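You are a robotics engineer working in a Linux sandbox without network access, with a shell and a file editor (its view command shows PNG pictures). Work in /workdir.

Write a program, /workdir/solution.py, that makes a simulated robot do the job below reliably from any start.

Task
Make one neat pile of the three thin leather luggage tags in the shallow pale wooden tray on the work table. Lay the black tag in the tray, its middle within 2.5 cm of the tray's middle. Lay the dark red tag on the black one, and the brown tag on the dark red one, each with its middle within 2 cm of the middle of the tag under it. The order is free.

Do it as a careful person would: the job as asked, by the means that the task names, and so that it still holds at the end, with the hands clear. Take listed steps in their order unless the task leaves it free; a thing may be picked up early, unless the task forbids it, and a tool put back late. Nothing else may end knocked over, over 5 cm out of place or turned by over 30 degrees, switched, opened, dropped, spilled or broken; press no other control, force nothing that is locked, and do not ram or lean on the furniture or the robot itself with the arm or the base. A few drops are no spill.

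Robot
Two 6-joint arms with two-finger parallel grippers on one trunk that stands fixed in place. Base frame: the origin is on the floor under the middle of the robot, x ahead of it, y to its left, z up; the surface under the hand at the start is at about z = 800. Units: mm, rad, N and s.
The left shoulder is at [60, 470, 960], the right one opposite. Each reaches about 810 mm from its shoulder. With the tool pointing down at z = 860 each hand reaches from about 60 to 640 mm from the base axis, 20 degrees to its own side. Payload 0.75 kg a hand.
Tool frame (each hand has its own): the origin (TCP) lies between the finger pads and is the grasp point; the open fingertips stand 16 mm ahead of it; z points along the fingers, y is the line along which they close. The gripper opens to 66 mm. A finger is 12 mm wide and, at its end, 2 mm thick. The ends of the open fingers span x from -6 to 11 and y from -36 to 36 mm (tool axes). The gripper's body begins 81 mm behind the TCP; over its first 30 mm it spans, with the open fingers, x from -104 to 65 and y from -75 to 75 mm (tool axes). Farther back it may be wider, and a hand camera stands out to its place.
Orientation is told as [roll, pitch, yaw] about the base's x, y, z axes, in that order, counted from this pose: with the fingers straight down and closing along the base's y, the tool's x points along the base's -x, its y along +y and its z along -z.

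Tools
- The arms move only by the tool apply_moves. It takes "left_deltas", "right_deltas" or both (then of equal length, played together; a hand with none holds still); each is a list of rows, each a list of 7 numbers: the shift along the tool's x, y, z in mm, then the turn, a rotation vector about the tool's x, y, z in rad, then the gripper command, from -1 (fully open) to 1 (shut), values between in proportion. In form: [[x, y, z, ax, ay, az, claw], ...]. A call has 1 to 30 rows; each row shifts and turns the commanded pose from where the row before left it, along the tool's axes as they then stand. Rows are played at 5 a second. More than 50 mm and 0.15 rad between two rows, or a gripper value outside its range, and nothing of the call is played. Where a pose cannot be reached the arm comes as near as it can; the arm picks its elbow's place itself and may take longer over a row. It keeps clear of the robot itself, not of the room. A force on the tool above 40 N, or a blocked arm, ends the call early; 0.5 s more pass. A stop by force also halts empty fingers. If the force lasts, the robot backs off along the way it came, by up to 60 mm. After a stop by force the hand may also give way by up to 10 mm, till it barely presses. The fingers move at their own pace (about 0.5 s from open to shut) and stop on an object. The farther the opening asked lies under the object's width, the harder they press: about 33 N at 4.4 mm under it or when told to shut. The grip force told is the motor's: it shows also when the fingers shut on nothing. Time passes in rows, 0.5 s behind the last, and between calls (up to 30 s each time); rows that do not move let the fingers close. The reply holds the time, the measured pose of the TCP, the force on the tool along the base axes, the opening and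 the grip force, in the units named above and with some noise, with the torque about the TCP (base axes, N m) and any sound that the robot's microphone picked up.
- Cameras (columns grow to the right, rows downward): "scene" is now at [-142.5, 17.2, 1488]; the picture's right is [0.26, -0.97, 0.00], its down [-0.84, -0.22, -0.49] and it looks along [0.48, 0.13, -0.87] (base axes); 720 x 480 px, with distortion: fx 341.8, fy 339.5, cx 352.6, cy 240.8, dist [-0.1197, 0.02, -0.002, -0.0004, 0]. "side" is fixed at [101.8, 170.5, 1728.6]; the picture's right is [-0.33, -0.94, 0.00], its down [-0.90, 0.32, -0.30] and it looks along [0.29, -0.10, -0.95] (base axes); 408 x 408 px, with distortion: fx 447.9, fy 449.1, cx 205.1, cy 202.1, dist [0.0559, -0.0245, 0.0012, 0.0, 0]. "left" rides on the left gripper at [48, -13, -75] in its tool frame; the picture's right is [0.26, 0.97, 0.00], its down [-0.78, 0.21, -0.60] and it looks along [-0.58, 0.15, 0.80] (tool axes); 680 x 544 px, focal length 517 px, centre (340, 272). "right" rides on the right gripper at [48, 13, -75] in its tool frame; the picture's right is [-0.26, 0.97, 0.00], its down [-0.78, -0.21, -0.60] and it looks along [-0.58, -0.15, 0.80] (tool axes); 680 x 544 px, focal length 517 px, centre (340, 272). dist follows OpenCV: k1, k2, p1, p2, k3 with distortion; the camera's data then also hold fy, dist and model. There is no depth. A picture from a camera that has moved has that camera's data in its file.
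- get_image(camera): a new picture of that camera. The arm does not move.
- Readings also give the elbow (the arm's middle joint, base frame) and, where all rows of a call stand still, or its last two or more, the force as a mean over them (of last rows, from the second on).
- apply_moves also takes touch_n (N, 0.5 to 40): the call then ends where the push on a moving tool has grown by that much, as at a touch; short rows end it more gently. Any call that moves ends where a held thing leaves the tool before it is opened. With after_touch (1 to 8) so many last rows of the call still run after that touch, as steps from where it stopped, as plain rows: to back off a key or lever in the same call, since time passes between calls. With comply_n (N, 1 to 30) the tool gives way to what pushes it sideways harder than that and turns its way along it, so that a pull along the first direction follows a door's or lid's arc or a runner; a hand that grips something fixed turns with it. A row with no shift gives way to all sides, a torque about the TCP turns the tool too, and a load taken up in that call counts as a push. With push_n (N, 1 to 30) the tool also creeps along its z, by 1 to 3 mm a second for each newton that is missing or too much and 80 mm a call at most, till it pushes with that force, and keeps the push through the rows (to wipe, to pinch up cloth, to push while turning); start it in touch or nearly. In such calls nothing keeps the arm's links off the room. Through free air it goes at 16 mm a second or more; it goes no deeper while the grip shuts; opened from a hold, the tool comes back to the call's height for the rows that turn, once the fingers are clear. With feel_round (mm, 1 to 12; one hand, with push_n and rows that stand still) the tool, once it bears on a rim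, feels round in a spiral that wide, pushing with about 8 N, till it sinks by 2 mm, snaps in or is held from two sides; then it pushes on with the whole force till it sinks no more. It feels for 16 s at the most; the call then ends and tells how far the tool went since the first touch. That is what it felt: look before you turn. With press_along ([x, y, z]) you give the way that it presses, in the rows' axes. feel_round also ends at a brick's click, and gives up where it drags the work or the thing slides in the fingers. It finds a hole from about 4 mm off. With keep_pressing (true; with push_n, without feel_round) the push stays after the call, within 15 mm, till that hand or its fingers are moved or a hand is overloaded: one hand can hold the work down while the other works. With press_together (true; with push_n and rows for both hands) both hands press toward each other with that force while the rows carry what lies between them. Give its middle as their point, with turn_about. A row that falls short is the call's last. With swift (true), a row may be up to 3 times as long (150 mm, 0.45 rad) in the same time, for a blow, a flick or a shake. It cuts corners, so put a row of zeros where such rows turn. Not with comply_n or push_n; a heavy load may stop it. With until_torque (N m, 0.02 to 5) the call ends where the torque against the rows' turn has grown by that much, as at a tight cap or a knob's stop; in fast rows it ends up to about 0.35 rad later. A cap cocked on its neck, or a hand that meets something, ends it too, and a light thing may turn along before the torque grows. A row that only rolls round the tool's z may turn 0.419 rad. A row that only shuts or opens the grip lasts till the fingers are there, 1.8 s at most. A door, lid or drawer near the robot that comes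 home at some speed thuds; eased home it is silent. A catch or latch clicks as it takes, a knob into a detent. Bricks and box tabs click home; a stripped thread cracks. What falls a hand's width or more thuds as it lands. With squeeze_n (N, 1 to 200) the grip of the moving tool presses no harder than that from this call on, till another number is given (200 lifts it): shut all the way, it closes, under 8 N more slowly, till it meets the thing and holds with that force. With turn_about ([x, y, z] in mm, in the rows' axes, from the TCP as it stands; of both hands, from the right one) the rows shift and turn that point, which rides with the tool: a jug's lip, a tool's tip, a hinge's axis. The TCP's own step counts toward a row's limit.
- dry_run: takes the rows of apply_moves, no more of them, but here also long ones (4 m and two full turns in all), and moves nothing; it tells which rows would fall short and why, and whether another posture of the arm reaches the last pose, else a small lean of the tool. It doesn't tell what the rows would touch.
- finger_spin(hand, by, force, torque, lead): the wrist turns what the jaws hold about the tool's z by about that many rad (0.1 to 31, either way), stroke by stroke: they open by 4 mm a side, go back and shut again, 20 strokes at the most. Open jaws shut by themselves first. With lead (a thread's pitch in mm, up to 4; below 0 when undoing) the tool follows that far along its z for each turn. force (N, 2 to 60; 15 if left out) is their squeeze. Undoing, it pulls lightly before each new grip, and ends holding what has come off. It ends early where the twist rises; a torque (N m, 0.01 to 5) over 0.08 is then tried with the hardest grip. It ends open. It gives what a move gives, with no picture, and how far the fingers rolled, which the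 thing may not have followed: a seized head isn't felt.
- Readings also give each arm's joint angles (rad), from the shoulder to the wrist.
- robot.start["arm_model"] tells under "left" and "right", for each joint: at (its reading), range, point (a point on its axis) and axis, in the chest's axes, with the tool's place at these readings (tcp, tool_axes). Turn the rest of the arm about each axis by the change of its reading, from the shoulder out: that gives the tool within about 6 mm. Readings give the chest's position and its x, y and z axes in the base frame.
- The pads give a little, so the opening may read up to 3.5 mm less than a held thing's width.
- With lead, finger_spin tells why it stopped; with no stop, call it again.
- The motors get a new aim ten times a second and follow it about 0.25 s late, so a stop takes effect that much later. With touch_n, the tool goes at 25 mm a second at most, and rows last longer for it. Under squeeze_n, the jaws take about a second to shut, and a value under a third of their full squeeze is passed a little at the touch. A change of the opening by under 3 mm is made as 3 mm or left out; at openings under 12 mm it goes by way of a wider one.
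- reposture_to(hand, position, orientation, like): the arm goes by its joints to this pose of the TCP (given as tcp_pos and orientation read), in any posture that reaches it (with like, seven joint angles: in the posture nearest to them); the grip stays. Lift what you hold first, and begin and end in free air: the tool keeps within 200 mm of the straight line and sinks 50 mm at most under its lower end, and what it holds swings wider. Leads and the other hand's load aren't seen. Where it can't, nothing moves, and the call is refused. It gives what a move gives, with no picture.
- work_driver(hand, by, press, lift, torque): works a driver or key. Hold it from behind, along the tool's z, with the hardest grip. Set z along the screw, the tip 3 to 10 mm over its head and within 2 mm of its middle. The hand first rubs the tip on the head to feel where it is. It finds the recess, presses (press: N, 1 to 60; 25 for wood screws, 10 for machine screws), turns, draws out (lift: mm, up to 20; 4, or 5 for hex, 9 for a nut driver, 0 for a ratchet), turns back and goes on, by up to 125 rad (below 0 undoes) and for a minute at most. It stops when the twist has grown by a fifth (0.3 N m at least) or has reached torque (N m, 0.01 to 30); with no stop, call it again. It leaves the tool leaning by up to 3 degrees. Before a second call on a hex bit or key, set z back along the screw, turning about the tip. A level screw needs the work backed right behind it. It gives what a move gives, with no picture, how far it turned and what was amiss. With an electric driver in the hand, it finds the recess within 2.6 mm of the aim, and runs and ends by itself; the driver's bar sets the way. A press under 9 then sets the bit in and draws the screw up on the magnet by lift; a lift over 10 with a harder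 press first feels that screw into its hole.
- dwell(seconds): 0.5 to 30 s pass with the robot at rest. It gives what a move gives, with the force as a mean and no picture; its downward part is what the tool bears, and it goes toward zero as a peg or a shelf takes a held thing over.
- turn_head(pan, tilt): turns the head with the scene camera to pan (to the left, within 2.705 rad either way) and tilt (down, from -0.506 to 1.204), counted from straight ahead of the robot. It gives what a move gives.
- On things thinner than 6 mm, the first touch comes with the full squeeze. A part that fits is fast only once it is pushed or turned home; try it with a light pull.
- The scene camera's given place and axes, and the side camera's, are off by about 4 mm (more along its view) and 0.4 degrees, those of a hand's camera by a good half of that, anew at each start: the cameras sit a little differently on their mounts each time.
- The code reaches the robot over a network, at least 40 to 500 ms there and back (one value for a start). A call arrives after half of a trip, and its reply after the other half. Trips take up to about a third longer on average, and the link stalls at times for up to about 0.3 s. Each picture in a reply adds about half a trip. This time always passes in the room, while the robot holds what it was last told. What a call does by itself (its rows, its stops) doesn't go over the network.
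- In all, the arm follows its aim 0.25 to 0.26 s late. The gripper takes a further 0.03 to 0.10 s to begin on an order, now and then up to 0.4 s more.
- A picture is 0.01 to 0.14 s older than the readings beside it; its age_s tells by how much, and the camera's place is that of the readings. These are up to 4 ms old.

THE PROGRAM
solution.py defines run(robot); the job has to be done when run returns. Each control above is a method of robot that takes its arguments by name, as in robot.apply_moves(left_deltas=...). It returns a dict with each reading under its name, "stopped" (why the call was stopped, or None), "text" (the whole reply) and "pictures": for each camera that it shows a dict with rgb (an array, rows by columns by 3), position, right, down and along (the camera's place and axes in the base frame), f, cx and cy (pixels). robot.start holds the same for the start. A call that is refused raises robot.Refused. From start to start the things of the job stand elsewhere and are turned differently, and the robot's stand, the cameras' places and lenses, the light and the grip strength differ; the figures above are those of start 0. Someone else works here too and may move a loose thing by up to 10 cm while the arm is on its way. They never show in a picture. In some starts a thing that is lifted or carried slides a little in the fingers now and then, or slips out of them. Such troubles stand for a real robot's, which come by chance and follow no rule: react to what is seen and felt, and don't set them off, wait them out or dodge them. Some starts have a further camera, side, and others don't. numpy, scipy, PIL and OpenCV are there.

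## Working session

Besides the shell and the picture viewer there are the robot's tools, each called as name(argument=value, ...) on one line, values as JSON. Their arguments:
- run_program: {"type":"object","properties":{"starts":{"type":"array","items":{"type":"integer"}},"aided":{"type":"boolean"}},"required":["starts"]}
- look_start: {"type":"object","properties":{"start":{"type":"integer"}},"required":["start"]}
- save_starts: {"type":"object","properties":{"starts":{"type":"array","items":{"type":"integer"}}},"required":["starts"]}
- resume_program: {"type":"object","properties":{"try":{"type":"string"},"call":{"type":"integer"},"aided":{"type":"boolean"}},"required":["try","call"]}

Start 0 reads:
t: 0.0
left_tcp_pos: [413.8, 311.8, 1044.2]
left_orientation: [0.007, 0.009, -0.002]
left_wrist_force: [-0.5, -0.7, -0.4]
left_ft_torque: [-0.09, -0.03, -0.01]
left_finger_gap: 66.0
left_gripper_force: 0.1
left_joint angles: [0.421, 0.103, 0.0, 1.496, -0.002, 1.555, 0.419]
left_elbow: [142.0, 432.9, 1251.9]
right_tcp_pos: [345.7, -75.4, 1006.4]
right_orientation: [-0.014, 0.007, 0.002]
right_wrist_force: [0.7, 0.3, 0.9]
right_ft_torque: [-0.04, 0.08, 0.0]
right_finger_gap: 66.0
right_gripper_force: 0.1
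right_joint angles: [0.944, 0.476, 0.0, 1.072, -0.002, 1.609, 0.941]
right_elbow: [172.1, -316.1, 1198.9]
chest position: [0.1, 0.2, 960.1]
chest axes: [[1.0, 0.0, 0.0], [0.0, 1.0, 0.0], [0.0, 0.0, 1.0]]
head pan, tilt: [0.26, 1.054]
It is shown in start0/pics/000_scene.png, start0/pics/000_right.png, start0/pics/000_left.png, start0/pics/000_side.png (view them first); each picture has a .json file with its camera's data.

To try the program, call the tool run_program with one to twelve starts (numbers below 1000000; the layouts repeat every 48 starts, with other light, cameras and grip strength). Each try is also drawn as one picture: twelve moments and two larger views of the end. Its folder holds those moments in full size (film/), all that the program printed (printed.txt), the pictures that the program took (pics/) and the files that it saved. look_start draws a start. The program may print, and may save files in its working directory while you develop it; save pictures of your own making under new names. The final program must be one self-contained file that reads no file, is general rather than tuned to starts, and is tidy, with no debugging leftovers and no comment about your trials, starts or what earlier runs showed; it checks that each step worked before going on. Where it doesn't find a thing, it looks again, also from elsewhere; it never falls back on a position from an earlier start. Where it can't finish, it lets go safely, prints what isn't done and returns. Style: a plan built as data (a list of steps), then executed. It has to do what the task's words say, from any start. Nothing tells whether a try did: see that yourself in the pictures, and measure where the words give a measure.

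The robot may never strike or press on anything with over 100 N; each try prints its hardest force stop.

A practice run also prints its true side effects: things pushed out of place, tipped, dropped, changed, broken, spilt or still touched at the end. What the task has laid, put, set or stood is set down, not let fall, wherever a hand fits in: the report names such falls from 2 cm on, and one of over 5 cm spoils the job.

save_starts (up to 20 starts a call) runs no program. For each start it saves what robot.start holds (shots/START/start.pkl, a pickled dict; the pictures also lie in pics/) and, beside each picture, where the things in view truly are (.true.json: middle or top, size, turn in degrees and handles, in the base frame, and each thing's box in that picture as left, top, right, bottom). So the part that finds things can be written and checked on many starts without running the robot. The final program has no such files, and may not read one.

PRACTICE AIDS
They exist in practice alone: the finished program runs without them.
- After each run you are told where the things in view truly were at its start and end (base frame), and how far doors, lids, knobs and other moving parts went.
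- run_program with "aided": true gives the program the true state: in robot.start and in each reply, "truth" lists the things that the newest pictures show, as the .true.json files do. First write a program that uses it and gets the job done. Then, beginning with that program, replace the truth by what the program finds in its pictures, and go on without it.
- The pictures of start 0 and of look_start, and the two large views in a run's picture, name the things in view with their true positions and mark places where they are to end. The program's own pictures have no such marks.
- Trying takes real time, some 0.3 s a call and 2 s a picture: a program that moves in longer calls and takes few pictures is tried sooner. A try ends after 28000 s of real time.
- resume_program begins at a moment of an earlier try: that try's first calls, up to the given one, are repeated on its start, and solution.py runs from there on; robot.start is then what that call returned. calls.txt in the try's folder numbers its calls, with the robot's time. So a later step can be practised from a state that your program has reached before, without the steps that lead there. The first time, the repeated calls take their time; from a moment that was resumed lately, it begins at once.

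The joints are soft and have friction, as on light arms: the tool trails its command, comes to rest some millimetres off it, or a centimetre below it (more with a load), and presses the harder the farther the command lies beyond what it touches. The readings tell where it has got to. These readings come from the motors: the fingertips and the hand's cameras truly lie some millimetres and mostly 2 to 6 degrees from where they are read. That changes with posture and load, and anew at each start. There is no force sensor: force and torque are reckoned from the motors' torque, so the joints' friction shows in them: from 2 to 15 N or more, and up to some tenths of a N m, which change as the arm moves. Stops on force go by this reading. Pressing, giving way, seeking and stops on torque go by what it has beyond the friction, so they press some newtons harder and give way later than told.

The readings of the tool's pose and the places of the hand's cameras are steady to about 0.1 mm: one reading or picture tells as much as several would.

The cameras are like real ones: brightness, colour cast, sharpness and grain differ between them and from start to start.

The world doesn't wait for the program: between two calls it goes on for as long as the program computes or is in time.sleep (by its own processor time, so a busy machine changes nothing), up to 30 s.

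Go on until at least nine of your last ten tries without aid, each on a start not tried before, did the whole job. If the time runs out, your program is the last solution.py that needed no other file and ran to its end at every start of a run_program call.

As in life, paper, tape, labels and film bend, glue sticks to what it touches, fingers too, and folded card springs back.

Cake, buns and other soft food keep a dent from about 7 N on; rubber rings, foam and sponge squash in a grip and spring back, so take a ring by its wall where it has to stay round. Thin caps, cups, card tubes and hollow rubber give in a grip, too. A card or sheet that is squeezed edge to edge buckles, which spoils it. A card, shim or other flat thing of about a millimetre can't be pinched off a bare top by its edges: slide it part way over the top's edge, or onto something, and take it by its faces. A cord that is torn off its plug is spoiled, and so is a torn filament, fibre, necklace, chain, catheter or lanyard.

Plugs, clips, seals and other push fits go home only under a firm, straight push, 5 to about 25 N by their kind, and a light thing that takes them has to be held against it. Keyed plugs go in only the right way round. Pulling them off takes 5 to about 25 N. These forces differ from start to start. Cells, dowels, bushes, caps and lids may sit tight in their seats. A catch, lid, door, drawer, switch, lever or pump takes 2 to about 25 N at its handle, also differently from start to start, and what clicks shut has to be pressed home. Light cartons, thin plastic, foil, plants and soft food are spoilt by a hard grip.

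```bash
cd /workdir; ls -laR . | head -50; cat start0/pics/*.json; nproc; python3 -c "import cv2,scipy,numpy;print(cv2.__version__,scipy.__version__,numpy.__version__)"
```

```text
.:
total 16
drwxr-xr-x  4 agent agent 4096 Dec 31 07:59 .
drwxr-xr-x 22 root  root  4096 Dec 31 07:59 ..
drwxr-xr-x  2 agent agent 4096 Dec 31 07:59 pics
drwxr-xr-x  3 agent agent 4096 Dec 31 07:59 start0

./pics:
total 8
drwxr-xr-x 2 agent agent 4096 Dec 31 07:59 .
drwxr-xr-x 4 agent agent 4096 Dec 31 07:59 ..

./start0:
total 12
drwxr-xr-x 3 agent agent 4096 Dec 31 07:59 .
drwxr-xr-x 4 agent agent 4096 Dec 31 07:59 ..
drwxr-xr-x 2 agent agent 4096 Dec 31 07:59 pics

./start0/pics:
total 1624
drwxr-xr-x 2 agent agent   4096 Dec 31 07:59 .
drwxr-xr-x 3 agent agent   4096 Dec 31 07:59 ..
-rw-r--r-- 1 agent agent    193 Jan  1  1970 000_left.json
-rw-r--r-- 1 agent agent 419160 Jan  1  1970 000_left.png
-rw-r--r-- 1 agent agent    196 Jan  1  1970 000_right.json
-rw-r--r-- 1 agent agent 428041 Jan  1  1970 000_right.png
-rw-r--r-- 1 agent agent    271 Jan  1  1970 000_scene.json
-rw-r--r-- 1 agent agent 546454 Jan  1  1970 000_scene.png
-rw-r--r-- 1 agent agent    272 Jan  1  1970 000_side.json
-rw-r--r-- 1 agent agent 235168 Jan  1  1970 000_side.png
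{"position": [366.4, 299.5, 1119.9], "right": [-0.2542, 0.9671, 0.0089], "down": [0.7816, 0.2, 0.5907], "along": [0.5695, 0.1571, -0.8068], "f": 517.4, "cx": 340.0, "cy": 272.0, "age_s": 0.073}{"position": [299.1, -61.4, 1081.5], "right": [0.2541, 0.9671, -0.0141], "down": [0.7806, -0.1964, 0.5934], "along": [0.571, -0.1618, -0.8048], "f": 517.4, "cx": 340.0, "cy": 272.0, "age_s": 0.09}{"position": [-142.5, 17.2, 1488.0], "right": [0.2575, -0.9663, 0.0], "down": [-0.8405, -0.224, -0.4933], "along": [0.4767, 0.127, -0.8698], "f": 341.8, "cx": 352.6, "cy": 240.8, "fy": 339.5, "dist": [-0.1197, 0.02, -0.002, -0.0004, 0], "model": "radial", "age_s": 0.072}{"position": [101.8, 170.5, 1728.6], "right": [-0.3325, -0.9431, 0.0], "down": [-0.8987, 0.3168, -0.3032], "along": [0.2859, -0.1008, -0.9529], "f": 447.9, "cx": 205.1, "cy": 202.1, "fy": 449.1, "dist": [0.0559, -0.0245, 0.0012, 0.0, 0], "model": "radial", "age_s": 0.085}2
4.12.0 1.16.1 2.3.5
```

View /workdir/start0/pics/000_scene.png

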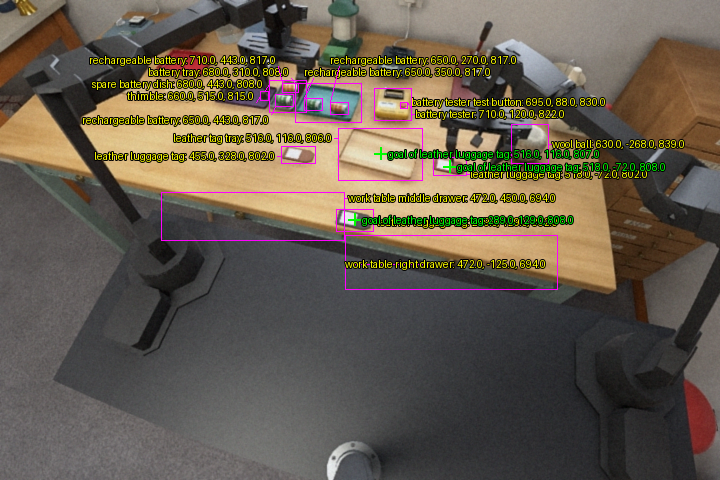

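View /workdir/start0/pics/000_right.png

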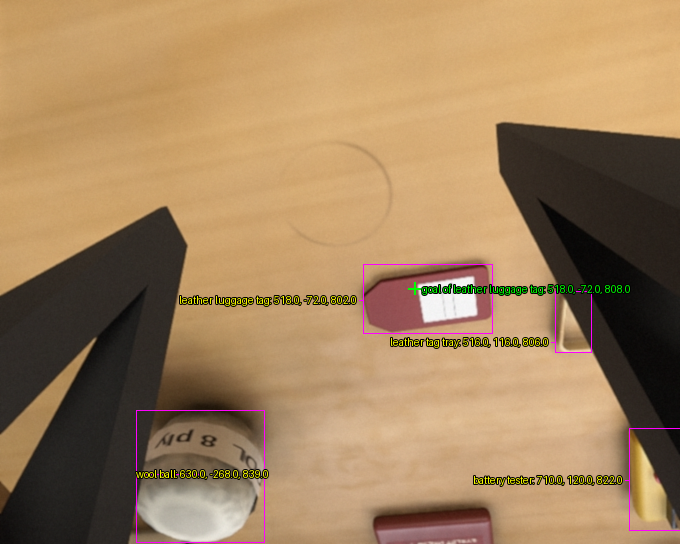

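View /workdir/start0/pics/000_left.png

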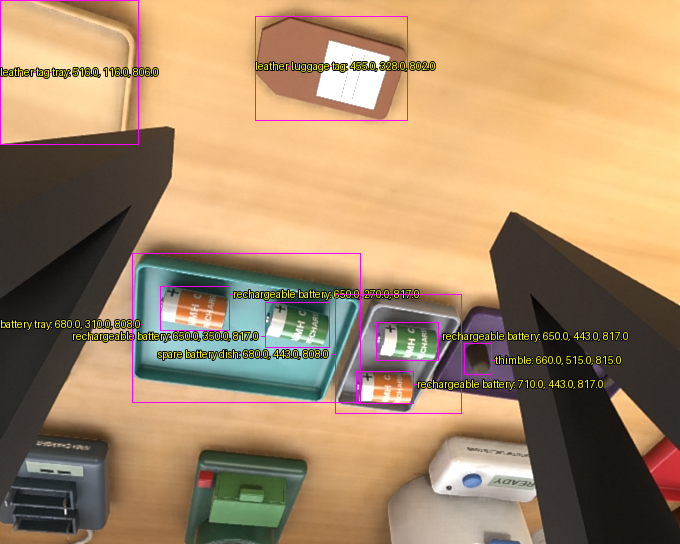

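View /workdir/start0/pics/000_side.png

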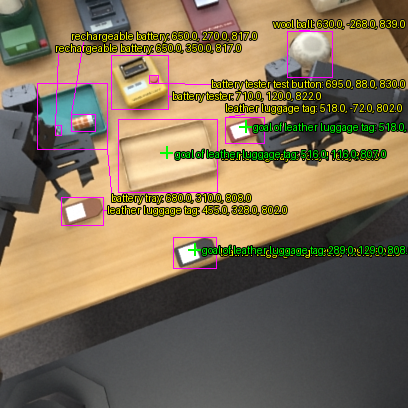

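save_starts(starts=[0,1,2,3,4,5,6,7,8,9,10,11,12,13,14,15,16,17,18,19])

```text
shots/0: start.pkl, pics/000_scene.true.json, pics/000_right.true.json, pics/000_left.true.json, pics/000_side.true.json
shots/1: start.pkl, pics/000_scene.true.json, pics/000_right.true.json, pics/000_left.true.json, pics/000_side.true.json
shots/2: start.pkl, pics/000_scene.true.json, pics/000_right.true.json, pics/000_left.true.json, pics/000_side.true.json
shots/3: start.pkl, pics/000_scene.true.json, pics/000_right.true.json, pics/000_left.true.json, pics/000_side.true.json
shots/4: start.pkl, pics/000_scene.true.json, pics/000_right.true.json, pics/000_left.true.json, pics/000_side.true.json
shots/5: start.pkl, pics/000_scene.true.json, pics/000_right.true.json, pics/000_left.true.json, pics/000_side.true.json
shots/6: start.pkl, pics/000_scene.true.json, pics/000_right.true.json, pics/000_left.true.json, pics/000_side.true.json
shots/7: start.pkl, pics/000_scene.true.json, pics/000_right.true.json, pics/000_left.true.json, pics/000_side.true.json
shots/8: start.pkl, pics/000_scene.true.json, pics/000_right.true.json, pics/000_left.true.json, pics/000_side.true.json
shots/9: start.pkl, pics/000_scene.true.json, pics/000_right.true.json, pics/000_left.true.json, pics/000_side.true.json
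shots/10: start.pkl, pics/000_scene.true.json, pics/000_right.true.json, pics/000_left.true.json, pics/000_side.true.json
shots/11: start.pkl, pics/000_scene.true.json, pics/000_right.true.json, pics/000_left.true.json, pics/000_side.true.json
shots/12: start.pkl, pics/000_scene.true.json, pics/000_right.true.json, pics/000_left.true.json, pics/000_side.true.json
shots/13: start.pkl, pics/000_scene.true.json, pics/000_right.true.json, pics/000_left.true.json, pics/000_side.true.json
shots/14: start.pkl, pics/000_scene.true.json, pics/000_right.true.json, pics/000_left.true.json, pics/000_side.true.json
shots/15: start.pkl, pics/000_scene.true.json, pics/000_right.true.json, pics/000_left.true.json, pics/000_side.true.json
shots/16: start.pkl, pics/000_scene.true.json, pics/000_right.true.json, pics/000_left.true.json, pics/000_side.true.json
shots/17: start.pkl, pics/000_scene.true.json, pics/000_right.true.json, pics/000_left.true.json, pics/000_side.true.json
shots/18: start.pkl, pics/000_scene.true.json, pics/000_right.true.json, pics/000_left.true.json, pics/000_side.true.json
shots/19: start.pkl, pics/000_scene.true.json, pics/000_right.true.json, pics/000_left.true.json, pics/000_side.true.json
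```

```bash
cd /workdir; ls -R shots/0; cat shots/0/pics/000_scene.true.json; python3 -c "
import pickle
s=pickle.load(open('shots/0/start.pkl','rb'))
for k,v in s.items():
    if k!='pictures': print(k,':',v)
for k,v in s['pictures'].items():
    print(k,{a:(b if a!='rgb' else (b.shape,b.dtype)) for a,b in v.items()})
"
```

```text
shots/0:
pics
start.pkl

shots/0/pics:
000_left.json
000_left.png
000_left.true.json
000_right.json
000_right.png
000_right.true.json
000_scene.json
000_scene.png
000_scene.true.json
000_side.json
000_side.png
000_side.true.json
{"time_s": 0.0, "things": [{"name": "leather luggage tag", "centre": [289.0, 129.0, 802.0], "size": [44.0, 84.0, 5.0], "yaw": 180.0, "tilt": 0, "foot_top_z": [800.0, 805.0], "box": [336, 209, 373, 231]}, {"name": "leather tag tray", "centre": [516.0, 116.0, 806.0], "size": [200.0, 130.0, 12.0], "yaw": -95.0, "tilt": 0, "foot_top_z": [800.0, 812.0], "box": [338, 128, 422, 180]}, {"name": "leather luggage tag", "centre": [518.0, -72.0, 802.0], "size": [44.0, 84.0, 5.0], "yaw": 180.0, "tilt": 0, "foot_top_z": [800.0, 805.0], "box": [433, 157, 466, 175]}, {"name": "leather luggage tag", "centre": [455.0, 328.0, 802.0], "size": [44.0, 84.0, 5.0], "yaw": 180.0, "tilt": 0, "foot_top_z": [800.0, 805.0], "box": [281, 146, 315, 163]}, {"name": "rechargeable battery", "centre": [650.0, 350.0, 817.0], "size": [49.0, 25.0, 25.0], "yaw": -96.0, "tilt": 0, "foot_top_z": [804.0, 829.0], "box": [304, 98, 322, 110]}, {"name": "rechargeable battery", "centre": [650.0, 270.0, 817.0], "size": [49.0, 25.0, 25.0], "yaw": -92.0, "tilt": 0, "foot_top_z": [804.0, 829.0], "box": [330, 102, 348, 114]}, {"name": "work table right drawer", "centre": [472.0, -125.0, 694.0], "handles": [[278.0, -125.0, 716.0]], "moves": "slides", "axis": [-1.0, 0.0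, 0.0], "now": 0.0, "shut_open": [0.0, 323.0], "box": [345, 235, 557, 289]}, {"name": "rechargeable battery", "centre": [650.0, 443.0, 817.0], "size": [49.0, 25.0, 25.0], "yaw": -88.0, "tilt": 0, "foot_top_z": [804.0, 829.0], "box": [275, 94, 293, 106]}, {"name": "battery tray", "centre": [680.0, 310.0, 808.0], "size": [170.0, 130.0, 16.0], "yaw": -90.0, "tilt": 0, "foot_top_z": [800.0, 816.0], "box": [295, 83, 361, 122]}, {"name": "wool ball", "centre": [630.0, -268.0, 839.0], "size": [93.0, 93.0, 78.0], "yaw": -150.0, "tilt": 0, "foot_top_z": [800.0, 878.0], "box": [511, 124, 548, 163]}, {"name": "work table middle drawer", "centre": [472.0, 450.0, 694.0], "handles": [[278.0, 450.0, 716.0]], "moves": "slides", "axis": [-1.0, 0.0, 0.0], "now": 0.0, "shut_open": [0.0, 323.0], "box": [161, 192, 344, 240]}, {"name": "spare battery dish", "centre": [680.0, 443.0, 808.0], "size": [76.0, 130.0, 16.0], "yaw": -90.0, "tilt": 0, "foot_top_z": [800.0, 816.0], "box": [269, 80, 306, 112]}, {"name": "thimble", "centre": [660.0, 515.0, 815.0], "size": [20.0, 19.0, 22.0], "yaw": -90.0, "tilt": 0, "foot_top_z": [804.0, 826.0], "box": [260, 91, 268, 100]}, {"name": "rechargeable battery", "centre": [710.0, 443.0, 817.0], "size": [49.0, 25.0, 25.0], "yaw": -84.0, "tilt": 0, "foot_top_z": [804.0, 829.0], "box": [282, 83, 298, 92]}, {"name": "battery tester test button", "centre": [695.0, 88.0, 830.0], "handles": [[695.0, 88.0, 833.0]], "moves": "slides", "axis": [0.0, 0.0, -1.0], "now": -0.0, "shut_open": [0.0, 3.0], "box": [400, 102, 407, 108]}, {"name": "battery tester", "centre": [710.0, 120.0, 822.0], "size": [100.0, 110.0, 45.0], "yaw": -84.0, "tilt": 0, "foot_top_z": [800.0, 845.0], "box": [374, 88, 411, 120]}]}stopped : None
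text : t: 0.0
left_tcp_pos: [413.8, 311.8, 1044.2]
left_orientation: [0.007, 0.009, -0.002]
left_wrist_force: [-0.5, -0.7, -0.4]
left_ft_torque: [-0.09, -0.03, -0.01]
left_finger_gap: 66.0
left_gripper_force: 0.1
left_joint angles: [0.421, 0.103, 0.0, 1.496, -0.002, 1.555, 0.419]
left_elbow: [142.0, 432.9, 1251.9]
right_tcp_pos: [345.7, -75.4, 1006.4]
right_orientation: [-0.014, 0.007, 0.002]
right_wrist_force: [0.7, 0.3, 0.9]
right_ft_torque: [-0.04, 0.08, 0.0]
right_finger_gap: 66.0
right_gripper_force: 0.1
right_joint angles: [0.944, 0.476, 0.0, 1.072, -0.002, 1.609, 0.941]
right_elbow: [172.1, -316.1, 1198.9]
chest position: [0.1, 0.2, 960.1]
chest axes: [[1.0, 0.0, 0.0], [0.0, 1.0, 0.0], [0.0, 0.0, 1.0]]
head pan, tilt: [0.26, 1.054]
t : 0.0
left_tcp_pos : [413.8, 311.8, 1044.2]
left_orientation : [0.007, 0.009, -0.002]
left_wrist_force : [-0.5, -0.7, -0.4]
left_ft_torque : [-0.09, -0.03, -0.01]
left_finger_gap : 66.0
left_gripper_force : 0.1
left_joint angles : [0.421, 0.103, 0.0, 1.496, -0.002, 1.555, 0.419]
left_elbow : [142.0, 432.9, 1251.9]
right_tcp_pos : [345.7, -75.4, 1006.4]
right_orientation : [-0.014, 0.007, 0.002]
right_wrist_force : [0.7, 0.3, 0.9]
right_ft_torque : [-0.04, 0.08, 0.0]
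right_finger_gap : 66.0
right_gripper_force : 0.1
right_joint angles : [0.944, 0.476, 0.0, 1.072, -0.002, 1.609, 0.941]
right_elbow : [172.1, -316.1, 1198.9]
chest position : [0.1, 0.2, 960.1]
chest axes : [[1.0, 0.0, 0.0], [0.0, 1.0, 0.0], [0.0, 0.0, 1.0]]
head pan, tilt : [0.26, 1.054]
arm_model : {'left': {'at': [0.42132, 0.10263, 0.0, 1.49645, -0.00157, 1.55456, 0.41958], 'range': [[-3.05433, 3.05433], [-1.81514, 1.22173], [0.0, 0.0], [0.03491, 3.10669], [-3.05433, 3.05433], [-1.8326, 2.19911], [-3.05433, 3.05433]], 'point': [[60.0, 470.0, -48.0], [60.0, 470.0, 0.0], [60.0, 470.0, 0.0], [142.1, 433.2, 292.3], [324.5, 351.4, 286.7], [415.8, 310.5, 283.8], [414.7, 311.2, 179.1]], 'axis': [[0.0, 0.0, -1.0], [0.409, 0.9125, 0.0], [0.0, 0.0, 0.0], [0.409, 0.9125, 0.0], [-0.9122, 0.4089, 0.0282], [0.4091, 0.9125, 0.0015], [0.0103, -0.0063, 0.9999]], 'slides': [False, False, False, False, False, False, False], 'tcp': [413.8, 311.8, 84.1], 'tool_axes': [[-1.0, 0.001, 0.0095], [0.001, 1.0, 0.0063], [-0.0095, 0.0063, -0.9999]]}, 'right': {'at': [0.94475, 0.4763, 0.0, 1.07128, -0.00122, 1.60989, 0.94143], 'range': [[-3.05433, 3.05433], [-1.81514, 1.22173], [0.0, 0.0], [0.03491, 3.10669], [-3.05433, 3.05433], [-1.8326, 2.19911], [-3.05433, 3.05433]], 'point': [[60.0, -470.0, -48.1], [60.0, -470.0, 0.0], [60.0, -470.0, 0.0], [171.6, -315.7, 239.3], [288.8, -153.6, 243.9], [347.4, -72.6, 246.3], [346.5, -74.0, 141.5]], 'axis': [[0.0, 0.0, 1.0], [-0.8103, 0.586, 0.0], [0.0, 0.0, 0.0], [-0.8103, 0.586, 0.0], [0.5858, 0.8101, 0.0232], [-0.8103, 0.586, -0.0012], [-0.0083, -0.0135, -0.9999]], 'slides': [False, False, False, False, False, False, False], 'tcp': [345.8, -75.3, 46.5], 'tool_axes': [[-1.0, -0.0024, 0.0076], [-0.0025, 0.9999, -0.0135], [-0.0075, -0.0135, -0.9999]]}}
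scene {'position': array([-142.5,   17.2, 1488. ]), 'right': array([ 0.2575, -0.9663,  0.    ]), 'down': array([-0.8405, -0.224 , -0.4933]), 'along': array([ 0.4767,  0.127 , -0.8698]), 'f': 341.8, 'cx': 352.6, 'cy': 240.8, 'fy': 339.5, 'dist': array([-0.1197,  0.02  , -0.002 , -0.0004,  0.    ]), 'model': 'radial', 'age_s': 0.072, 'rgb': ((480, 720, 3), dtype('uint8'))}
right {'position': array([ 299.1,  -61.4, 1081.5]), 'right': array([ 0.2541,  0.9671, -0.0141]), 'down': array([ 0.7806, -0.1964,  0.5934]), 'along': array([ 0.571 , -0.1618, -0.8048]), 'f': 517.4, 'cx': 340.0, 'cy': 272.0, 'age_s': 0.09, 'rgb': ((544, 680, 3), dtype('uint8'))}
left {'position': array([ 366.4,  299.5, 1119.9]), 'right': array([-0.2542,  0.9671,  0.0089]), 'down': array([0.7816, 0.2   , 0.5907]), 'along': array([ 0.5695,  0.1571, -0.8068]), 'f': 517.4, 'cx': 340.0, 'cy': 272.0, 'age_s': 0.073, 'rgb': ((544, 680, 3), dtype('uint8'))}
side {'position': array([ 101.8,  170.5, 1728.6]), 'right': array([-0.3325, -0.9431,  0.    ]), 'down': array([-0.8987,  0.3168, -0.3032]), 'along': array([ 0.2859, -0.1008, -0.9529]), 'f': 447.9, 'cx': 205.1, 'cy': 202.1, 'fy': 449.1, 'dist': array([ 0.0559, -0.0245,  0.0012,  0.    ,  0.    ]), 'model': 'radial', 'age_s': 0.085, 'rgb': ((408, 408, 3), dtype('uint8'))}
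```

```bash
cd /workdir; cat > summ.py <<'E'
import pickle,json,glob,sys,os
import numpy as np
def things(n):
    out={}
    for f in glob.glob(f'shots/{n}/pics/*.true.json'):
        for t in json.load(open(f))['things']:
            out[(t['name'],tuple(t.get('centre',t.get('top',[]))))]=t
    return list(out.values())
if __name__=='__main__':
  for n in sorted(int(x) for x in os.listdir('shots')):
    s=pickle.load(open(f'shots/{n}/start.pkl','rb'))
    print(n,list(s['pictures']),s['left_tcp_pos'],s['left_orientation'],s['right_tcp_pos'],s['right_orientation'],s['head pan, tilt'],s['chest position'],s['pictures']['scene']['position'],s['pictures']['scene']['f'],s['pictures']['scene']['rgb'].shape,s['pictures']['left']['f'])
    T=things(n)
    for t in T:
        if 'tag' in t['name']: print('    ',t['name'],t['centre'],t['size'],t['yaw'],t['foot_top_z'])
    print('     others:',[(t['name'],t['centre'][:2]) for t in T if 'tag' not in t['name'] and 'drawer' not in t['name']])
E
python3 summ.py
```

```text
0 ['scene', 'right', 'left', 'side'] [413.8, 311.8, 1044.2] [0.007, 0.009, -0.002] [345.7, -75.4, 1006.4] [-0.014, 0.007, 0.002] [0.26, 1.054] [0.1, 0.2, 960.1] [-142.5   17.2 1488. ] 341.8 (480, 720, 3) 517.4
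     leather luggage tag [289.0, 129.0, 802.0] [44.0, 84.0, 5.0] 180.0 [800.0, 805.0]
     leather tag tray [516.0, 116.0, 806.0] [200.0, 130.0, 12.0] -95.0 [800.0, 812.0]
     leather luggage tag [518.0, -72.0, 802.0] [44.0, 84.0, 5.0] 180.0 [800.0, 805.0]
     leather luggage tag [455.0, 328.0, 802.0] [44.0, 84.0, 5.0] 180.0 [800.0, 805.0]
     others: [('rechargeable battery', [650.0, 350.0]), ('rechargeable battery', [650.0, 270.0]), ('rechargeable battery', [650.0, 443.0]), ('battery tray', [680.0, 310.0]), ('wool ball', [630.0, -268.0]), ('spare battery dish', [680.0, 443.0]), ('thimble', [660.0, 515.0]), ('rechargeable battery', [710.0, 443.0]), ('battery tester test button', [695.0, 88.0]), ('battery tester', [710.0, 120.0])]
1 ['scene', 'right', 'left', 'side'] [343.5, 239.4, 1055.6] [0.007, 0.007, 0.0] [348.6, -59.8, 1003.1] [-0.012, 0.009, 0.002] [0.096, 0.951] [-0.2, -0.1, 960.0] [-134.     7.  1495.3] 388.6 (480, 720, 3) 517.4
     leather luggage tag [411.0, 203.0, 802.0] [44.0, 84.0, 5.0] 180.0 [800.0, 805.0]
     leather tag tray [547.0, 67.0, 806.0] [200.0, 130.0, 12.0] 97.0 [800.0, 812.0]
     leather luggage tag [461.0, -118.0, 802.0] [44.0, 84.0, 5.0] 180.0 [800.0, 805.0]
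     leather luggage tag [286.0, 356.0, 802.0] [44.0, 84.0, 5.0] 180.0 [800.0, 805.0]
     others: [('wool ball', [630.0, -239.0]), ('rechargeable battery', [650.0, 270.0]), ('rechargeable battery', [650.0, 350.0]), ('battery tester test button', [695.0, 88.0]), ('battery tray', [680.0, 310.0]), ('rechargeable battery', [650.0, 443.0]), ('battery tester', [710.0, 120.0])]
2 ['scene', 'right', 'left', 'side'] [363.2, 207.8, 1030.0] [0.009, 0.009, -0.002] [275.8, -89.7, 1057.9] [-0.01, 0.003, 0.0] [-0.145, 0.887] [0.2, 0.1, 959.9] [-130.8  -11.1 1500.1] 403.2 (480, 720, 3) 517.4
     leather luggage tag [364.0, 85.0, 802.0] [44.0, 84.0, 5.0] -180.0 [800.0, 805.0]
     leather tag tray [608.0, 20.0, 806.0] [200.0, 130.0, 12.0] 90.0 [800.0, 812.0]
     leather luggage tag [484.0, -14.0, 802.0] [44.0, 84.0, 5.0] -180.0 [800.0, 805.0]
     leather luggage tag [510.0, 212.0, 802.0] [44.0, 84.0, 5.0] -180.0 [800.0, 805.0]
     others: [('rechargeable battery', [700.0, 270.0]), ('rechargeable battery', [700.0, 350.0]), ('battery tray', [730.0, 310.0]), ('battery tester test button', [745.0, 89.0])]
3 ['scene', 'right', 'left', 'side'] [375.0, 185.8, 1004.2] [0.008, 0.009, 0.0] [333.4, -118.9, 1044.2] [-0.01, 0.009, 0.004] [0.094, 0.766] [0.2, 0.2, 960.1] [-124.3    7.8 1509.8] 351.3 (480, 720, 3) 517.4
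     leather luggage tag [338.0, 70.0, 802.0] [44.0, 84.0, 5.0] -180.0 [800.0, 805.0]
     leather tag tray [442.0, 70.0, 806.0] [200.0, 130.0, 12.0] 90.0 [800.0, 812.0]
     leather luggage tag [344.0, -221.0, 802.0] [44.0, 84.0, 5.0] -180.0 [800.0, 805.0]
     leather luggage tag [319.0, 329.0, 802.0] [44.0, 84.0, 5.0] -180.0 [800.0, 805.0]
     others: [('wool ball', [562.0, -300.0]), ('rechargeable battery', [650.0, 320.0]), ('battery tester test button', [695.0, 139.0]), ('battery tester', [710.0, 170.0]), ('rechargeable battery', [650.0, 400.0]), ('battery tester bay contact spring', [735.0, 197.0]), ('battery tray', [680.0, 360.0])]
4 ['scene', 'right', 'left', 'side'] [410.6, 254.5, 998.4] [0.009, 0.012, -0.002] [338.8, -101.2, 1008.4] [-0.01, 0.009, 0.002] [0.175, 0.911] [0.0, -0.2, 960.0] [-132.4   13.2 1498.3] 390.5 (480, 720, 3) 517.4
     leather luggage tag [460.0, 19.0, 802.0] [44.0, 84.0, 5.0] 180.0 [800.0, 805.0]
     leather tag tray [586.0, 107.0, 806.0] [200.0, 130.0, 12.0] 87.0 [800.0, 812.0]
     leather luggage tag [539.0, -111.0, 802.0] [44.0, 84.0, 5.0] 180.0 [800.0, 805.0]
     leather luggage tag [389.0, 383.0, 802.0] [44.0, 84.0, 5.0] 180.0 [800.0, 805.0]
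     others: [('rechargeable battery', [700.0, 270.0]), ('rechargeable battery', [700.0, 350.0]), ('battery tray', [730.0, 310.0]), ('rechargeable battery', [700.0, 443.0]), ('battery tester test button', [745.0, 88.0]), ('wool ball', [680.0, -254.0]), ('battery tester', [760.0, 120.0]), ('spare battery dish', [730.0, 443.0]), ('battery tester bay contact spring', [785.0, 147.0]), ('rechargeable battery', [760.0, 443.0])]
5 ['scene', 'right', 'left', 'side'] [373.7, 188.5, 1012.7] [0.009, 0.009, -0.002] [325.4, -139.4, 1016.7] [-0.01, 0.007, 0.0] [0.283, 0.819] [-0.1, 0.1, 960.0] [-129.6   22.4 1505.5] 418.9 (480, 720, 3) 517.4
     leather luggage tag [273.0, 154.0, 802.0] [44.0, 84.0, 5.0] 180.0 [800.0, 805.0]
     leather tag tray [477.0, -30.0, 806.0] [200.0, 130.0, 12.0] 98.0 [800.0, 812.0]
     leather luggage tag [354.0, -215.0, 802.0] [44.0, 84.0, 5.0] 180.0 [800.0, 805.0]
     leather luggage tag [259.0, 257.0, 802.0] [44.0, 84.0, 5.0] 180.0 [800.0, 805.0]
     others: [('rechargeable battery', [600.0, 270.0]), ('rechargeable battery', [600.0, 350.0]), ('wool ball', [522.0, -350.0]), ('battery tester test button', [645.0, 88.0]), ('battery tray', [630.0, 310.0]), ('battery tester', [660.0, 120.0]), ('battery tester bay contact spring', [685.0, 147.0]), ('rechargeable battery', [600.0, 443.0]), ('spare battery dish', [630.0, 443.0]), ('rechargeable battery', [660.0, 443.0])]
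6 ['scene', 'right', 'left', 'side'] [345.2, 77.3, 999.5] [0.012, 0.009, 0.0] [308.2, -174.8, 1062.9] [-0.005, 0.007, 0.002] [0.073, 0.78] [0.1, 0.1, 960.2] [-124.8    6.  1508.7] 337.6 (480, 720, 3) 517.4
     leather luggage tag [370.0, -80.0, 802.0] [44.0, 84.0, 5.0] -180.0 [800.0, 805.0]
     leather tag tray [568.0, -21.0, 806.0] [200.0, 130.0, 12.0] -43.0 [800.0, 812.0]
     leather luggage tag [365.0, -204.0, 802.0] [44.0, 84.0, 5.0] -180.0 [800.0, 805.0]
     leather luggage tag [364.0, 147.0, 802.0] [44.0, 84.0, 5.0] -180.0 [800.0, 805.0]
     others: [('wool ball', [617.0, -350.0]), ('battery tester test button', [745.0, 89.0]), ('rechargeable battery', [700.0, 270.0])]
7 ['scene', 'right', 'left', 'side'] [351.1, 228.0, 1028.7] [0.009, 0.007, 0.0] [350.8, -46.7, 1007.4] [-0.012, 0.007, 0.002] [0.178, 1.077] [-0.0, -0.2, 960.0] [-142.7   11.4 1486.6] 405.1 (480, 720, 3) 517.4
     leather luggage tag [247.0, 100.0, 802.0] [44.0, 84.0, 5.0] -180.0 [800.0, 805.0]
     leather tag tray [474.0, 108.0, 806.0] [200.0, 130.0, 12.0] 82.0 [800.0, 812.0]
     leather luggage tag [288.0, -105.0, 802.0] [44.0, 84.0, 5.0] -180.0 [800.0, 805.0]
     leather luggage tag [227.0, 319.0, 802.0] [44.0, 84.0, 5.0] -180.0 [800.0, 805.0]
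     others: [('rechargeable battery', [600.0, 320.0]), ('wool ball', [517.0, -300.0]), ('battery tester test button', [645.0, 139.0]), ('rechargeable battery', [600.0, 400.0]), ('battery tester', [660.0, 170.0]), ('battery tray', [630.0, 360.0]), ('battery tester bay contact spring', [685.0, 197.0]), ('rechargeable battery', [600.0, 493.0]), ('spare battery dish', [630.0, 493.0])]
8 ['scene', 'right', 'left', 'side'] [364.9, 204.1, 998.4] [0.009, 0.01, -0.002] [342.2, -91.4, 1014.7] [-0.01, 0.007, 0.002] [0.318, 0.881] [0.0, 0.0, 960.0] [-133.6   24.1 1500.5] 431.5 (480, 720, 3) 517.4
     leather luggage tag [300.0, 77.0, 802.0] [44.0, 84.0, 5.0] 180.0 [800.0, 805.0]
     leather tag tray [555.0, -45.0, 806.0] [200.0, 130.0, 12.0] -71.0 [800.0, 812.0]
     leather luggage tag [379.0, -89.0, 802.0] [44.0, 84.0, 5.0] 180.0 [800.0, 805.0]
     leather luggage tag [228.0, 251.0, 802.0] [44.0, 84.0, 5.0] -180.0 [800.0, 805.0]
     others: [('rechargeable battery', [600.0, 320.0]), ('battery tester test button', [645.0, 138.0]), ('battery tester', [660.0, 170.0]), ('rechargeable battery', [600.0, 400.0]), ('battery tester bay contact spring', [685.0, 197.0]), ('battery tray', [630.0, 360.0]), ('wool ball', [580.0, -341.0]), ('rechargeable battery', [600.0, 493.0]), ('spare battery dish', [630.0, 493.0]), ('rechargeable battery', [660.0, 493.0])]
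9 ['scene', 'right', 'left', 'side'] [448.0, 395.3, 1065.5] [0.003, 0.009, 0.0] [348.3, -61.6, 961.8] [-0.012, 0.009, 0.002] [0.281, 0.859] [-0.0, 0.1, 959.9] [-131.6   21.7 1502.2] 376.5 (480, 720, 3) 517.4
     leather luggage tag [364.0, 195.0, 802.0] [44.0, 84.0, 5.0] 180.0 [800.0, 805.0]
     leather tag tray [537.0, 85.0, 806.0] [200.0, 130.0, 12.0] -81.0 [800.0, 812.0]
     leather luggage tag [401.0, -39.0, 802.0] [44.0, 84.0, 5.0] 180.0 [800.0, 805.0]
     leather luggage tag [402.0, 369.0, 802.0] [44.0, 84.0, 5.0] 180.0 [800.0, 805.0]
     others: [('rechargeable battery', [650.0, 400.0]), ('rechargeable battery', [650.0, 320.0]), ('wool ball', [630.0, -190.0]), ('rechargeable battery', [650.0, 493.0]), ('battery tray', [680.0, 360.0]), ('spare battery dish', [680.0, 493.0]), ('thimble', [660.0, 565.0]), ('rechargeable battery', [710.0, 493.0]), ('flower brooch', [660.0, 625.0]), ('jewellery tray', [660.0, 630.0])]
10 ['scene', 'right', 'left', 'side'] [351.3, 47.7, 1006.8] [0.012, 0.007, 0.0] [374.1, -283.6, 1005.3] [-0.007, 0.01, 0.0] [-0.01, 0.983] [0.1, 0.1, 959.9] [-1.356e+02 -7.000e-01  1.493e+03] 422.1 (480, 720, 3) 517.4
     leather luggage tag [292.0, -179.0, 802.0] [44.0, 84.0, 5.0] 180.0 [800.0, 805.0]
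     leather tag tray [477.0, 40.0, 806.0] [200.0, 130.0, 12.0] -88.0 [800.0, 812.0]
     leather luggage tag [460.0, -265.0, 802.0] [44.0, 84.0, 5.0] 180.0 [800.0, 805.0]
     leather luggage tag [263.0, 142.0, 802.0] [44.0, 84.0, 5.0] 180.0 [800.0, 805.0]
     others: [('wool ball', [580.0, -410.0]), ('battery tester test button', [645.0, 88.0]), ('battery tester', [660.0, 120.0]), ('rechargeable battery', [600.0, 270.0]), ('battery tester bay contact spring', [685.0, 147.0]), ('wool winder crank', [745.0, -474.0]), ('battery tray', [630.0, 310.0]), ('rechargeable battery', [600.0, 350.0])]
11 ['scene', 'right', 'left', 'side'] [396.3, 222.4, 1025.0] [0.009, 0.009, -0.002] [323.4, -144.3, 1051.0] [-0.009, 0.009, 0.002] [0.365, 0.833] [-0.0, -0.0, 959.9] [-132.4   28.6 1504.4] 352.0 (480, 720, 3) 517.4
     leather luggage tag [417.0, 67.0, 802.0] [44.0, 84.0, 5.0] 180.0 [800.0, 805.0]
     leather tag tray [604.0, -11.0, 806.0] [200.0, 130.0, 12.0] -96.0 [800.0, 812.0]
     leather luggage tag [395.0, -82.0, 802.0] [44.0, 84.0, 5.0] 180.0 [800.0, 805.0]
     leather luggage tag [500.0, 210.0, 802.0] [44.0, 84.0, 5.0] 180.0 [800.0, 805.0]
     others: [('rechargeable battery', [700.0, 270.0]), ('rechargeable battery', [700.0, 350.0]), ('battery tray', [730.0, 310.0]), ('battery tester test button', [745.0, 88.0]), ('rechargeable battery', [700.0, 443.0]), ('battery tester', [760.0, 120.0]), ('battery tester bay contact spring', [785.0, 147.0])]
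12 ['scene', 'right', 'left', 'side'] [321.6, 268.1, 1080.5] [0.003, 0.007, -0.002] [352.8, -20.9, 985.0] [-0.011, 0.01, 0.001] [0.188, 0.777] [0.2, -0.0, 960.0] [-125.8   15.4 1508.9] 405.4 (480, 720, 3) 517.4
     leather luggage tag [363.0, 201.0, 802.0] [44.0, 84.0, 5.0] 180.0 [800.0, 805.0]
     leather tag tray [559.0, 180.0, 806.0] [200.0, 130.0, 12.0] 107.0 [800.0, 812.0]
     leather luggage tag [473.0, -107.0, 802.0] [44.0, 84.0, 5.0] 180.0 [800.0, 805.0]
     leather luggage tag [339.0, 330.0, 802.0] [44.0, 84.0, 5.0] 180.0 [800.0, 805.0]
     others: [('wool ball', [680.0, -221.0]), ('battery tester test button', [745.0, 88.0])]
13 ['scene', 'right', 'left', 'side'] [397.4, 130.0, 961.6] [0.012, 0.01, 0.0] [316.2, -160.2, 1050.3] [-0.007, 0.005, 0.001] [-0.286, 0.911] [-0.0, 0.2, 960.0] [-134.4  -21.4 1498.3] 423.2 (480, 720, 3) 517.4
     leather luggage tag [427.0, 84.0, 802.0] [44.0, 84.0, 5.0] 180.0 [800.0, 805.0]
     leather tag tray [615.0, -28.0, 806.0] [200.0, 130.0, 12.0] 6.0 [800.0, 812.0]
     leather luggage tag [467.0, -150.0, 802.0] [44.0, 84.0, 5.0] 180.0 [800.0, 805.0]
     leather luggage tag [569.0, 179.0, 802.0] [44.0, 84.0, 5.0] 180.0 [800.0, 805.0]
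     others: [('battery tester test button', [745.0, 138.0]), ('rechargeable battery', [700.0, 320.0]), ('battery tester', [760.0, 170.0]), ('battery tester bay contact spring', [785.0, 197.0]), ('rechargeable battery', [700.0, 400.0]), ('battery tray', [730.0, 360.0])]
14 ['scene', 'right', 'left', 'side'] [343.6, 85.7, 1030.4] [0.012, 0.009, -0.002] [296.7, -193.8, 1092.8] [-0.007, 0.005, 0.002] [-0.321, 0.963] [-0.1, 0.0, 959.9] [-138.2  -22.9 1494.3] 358.8 (480, 720, 3) 517.4
     leather luggage tag [371.0, -13.0, 802.0] [44.0, 84.0, 5.0] 180.0 [800.0, 805.0]
     leather tag tray [538.0, -117.0, 806.0] [200.0, 130.0, 12.0] -14.0 [800.0, 812.0]
     leather luggage tag [395.0, -266.0, 802.0] [44.0, 84.0, 5.0] 180.0 [800.0, 805.0]
     leather luggage tag [360.0, 138.0, 802.0] [44.0, 84.0, 5.0] 180.0 [800.0, 805.0]
     others: [('rechargeable battery', [650.0, 220.0]), ('battery tester test button', [695.0, 38.0]), ('battery tester', [710.0, 70.0]), ('rechargeable battery', [650.0, 300.0]), ('battery tester bay contact spring', [735.0, 97.0]), ('battery tray', [680.0, 260.0]), ('wool ball', [592.0, -400.0])]
15 ['scene', 'right', 'left', 'side'] [324.5, 141.5, 1050.8] [0.01, 0.009, 0.0] [328.4, -132.6, 1038.6] [-0.01, 0.007, 0.002] [0.206, 1.0] [-0.1, -0.0, 960.0] [-138.1   14.4 1491.8] 412.3 (480, 720, 3) 517.4
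     leather luggage tag [301.0, 77.0, 802.0] [44.0, 84.0, 5.0] 180.0 [800.0, 805.0]
     leather tag tray [616.0, -63.0, 806.0] [200.0, 130.0, 12.0] -164.0 [800.0, 812.0]
     leather luggage tag [312.0, -37.0, 802.0] [44.0, 84.0, 5.0] 180.0 [800.0, 805.0]
     leather luggage tag [497.0, 186.0, 802.0] [44.0, 84.0, 5.0] 180.0 [800.0, 805.0]
     others: [('wool ball', [630.0, -366.0]), ('battery tester test button', [695.0, 138.0]), ('rechargeable battery', [650.0, 320.0])]
16 ['scene', 'right', 'left', 'side'] [344.4, 82.2, 1015.0] [0.01, 0.007, 0.0] [311.7, -167.7, 1089.7] [-0.011, 0.007, 0.001] [0.192, 0.89] [-0.0, 0.1, 960.1] [-131.6   14.6 1499.9] 337.3 (480, 720, 3) 517.4
     leather luggage tag [270.0, -43.0, 802.0] [44.0, 84.0, 5.0] -180.0 [800.0, 805.0]
     leather tag tray [572.0, -24.0, 806.0] [200.0, 130.0, 12.0] 154.0 [800.0, 812.0]
     leather luggage tag [294.0, -192.0, 802.0] [44.0, 84.0, 5.0] -180.0 [800.0, 805.0]
     leather luggage tag [416.0, 211.0, 802.0] [44.0, 84.0, 5.0] -180.0 [800.0, 805.0]
     others: [('battery tester test button', [645.0, 139.0]), ('battery tester', [660.0, 170.0]), ('battery tester bay contact spring', [685.0, 197.0]), ('rechargeable battery', [600.0, 320.0]), ('wool ball', [580.0, -337.0]), ('battery tray', [630.0, 360.0]), ('rechargeable battery', [600.0, 400.0])]
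17 ['scene', 'right', 'left', 'side'] [277.3, 86.9, 1082.9] [0.012, 0.007, 0.0] [372.1, -190.3, 1000.7] [-0.009, 0.009, 0.002] [-0.117, 0.984] [0.0, 0.2, 960.0] [-136.2   -8.4 1492.8] 361.9 (480, 720, 3) 517.4
     leather luggage tag [327.0, -85.0, 802.0] [44.0, 84.0, 5.0] 180.0 [800.0, 805.0]
     leather tag tray [523.0, 92.0, 806.0] [200.0, 130.0, 12.0] -166.0 [800.0, 812.0]
     leather luggage tag [447.0, -238.0, 802.0] [44.0, 84.0, 5.0] 180.0 [800.0, 805.0]
     leather luggage tag [483.0, 248.0, 802.0] [44.0, 84.0, 5.0] 180.0 [800.0, 805.0]
     others: [('wool ball', [675.0, -350.0])]
18 ['scene', 'right', 'left', 'side'] [353.7, -5.9, 959.6] [0.016, 0.008, -0.002] [429.6, -330.7, 1016.8] [-0.004, 0.01, 0.002] [-0.077, 1.004] [-0.1, 0.2, 960.0] [-137.1   -5.5 1491.4] 395.6 (480, 720, 3) 517.4
     leather luggage tag [422.0, -107.0, 802.0] [44.0, 84.0, 5.0] 180.0 [800.0, 805.0]
     leather tag tray [577.0, -58.0, 806.0] [200.0, 130.0, 12.0] 90.0 [800.0, 812.0]
     leather luggage tag [337.0, -323.0, 802.0] [44.0, 84.0, 5.0] 180.0 [800.0, 805.0]
     leather luggage tag [413.0, -6.0, 802.0] [44.0, 84.0, 5.0] 180.0 [800.0, 805.0]
     others: [('wool ball', [680.0, -438.0]), ('battery tester test button', [745.0, 88.0]), ('battery tester', [760.0, 120.0])]
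19 ['scene', 'right', 'left', 'side'] [346.9, 70.9, 996.2] [0.01, 0.005, 0.0] [360.3, -212.1, 1010.8] [-0.007, 0.008, 0.0] [0.094, 0.754] [0.1, -0.2, 960.0] [-123.8    7.9 1510.8] 340.9 (480, 720, 3) 517.4
     leather luggage tag [239.0, 2.0, 802.0] [44.0, 84.0, 5.0] 180.0 [800.0, 805.0]
     leather tag tray [474.0, -94.0, 806.0] [200.0, 130.0, 12.0] -5.0 [800.0, 812.0]
     leather luggage tag [387.0, -250.0, 802.0] [44.0, 84.0, 5.0] 180.0 [800.0, 805.0]
     leather luggage tag [295.0, 177.0, 802.0] [44.0, 84.0, 5.0] 180.0 [800.0, 805.0]
     others: [('wool ball', [518.0, -400.0]), ('rechargeable battery', [600.0, 220.0]), ('battery tester test button', [645.0, 38.0]), ('battery tester', [660.0, 70.0]), ('battery tester bay contact spring', [685.0, 97.0]), ('rechargeable battery', [600.0, 300.0]), ('battery tray', [630.0, 260.0]), ('rechargeable battery', [600.0, 393.0])]
```

```bash
cd /workdir; python3 -c "
from PIL import Image
for k in range(0,20,6):
    W=Image.new('RGB',(1440,1440))
    for i in range(6):
        if k+i<20: W.paste(Image.open(f'shots/{k+i}/pics/000_scene.png'),((i%2)*720,(i//2)*480))
    W.save(f'pics/m{k}.png')
"
```

```text
(no output)
```

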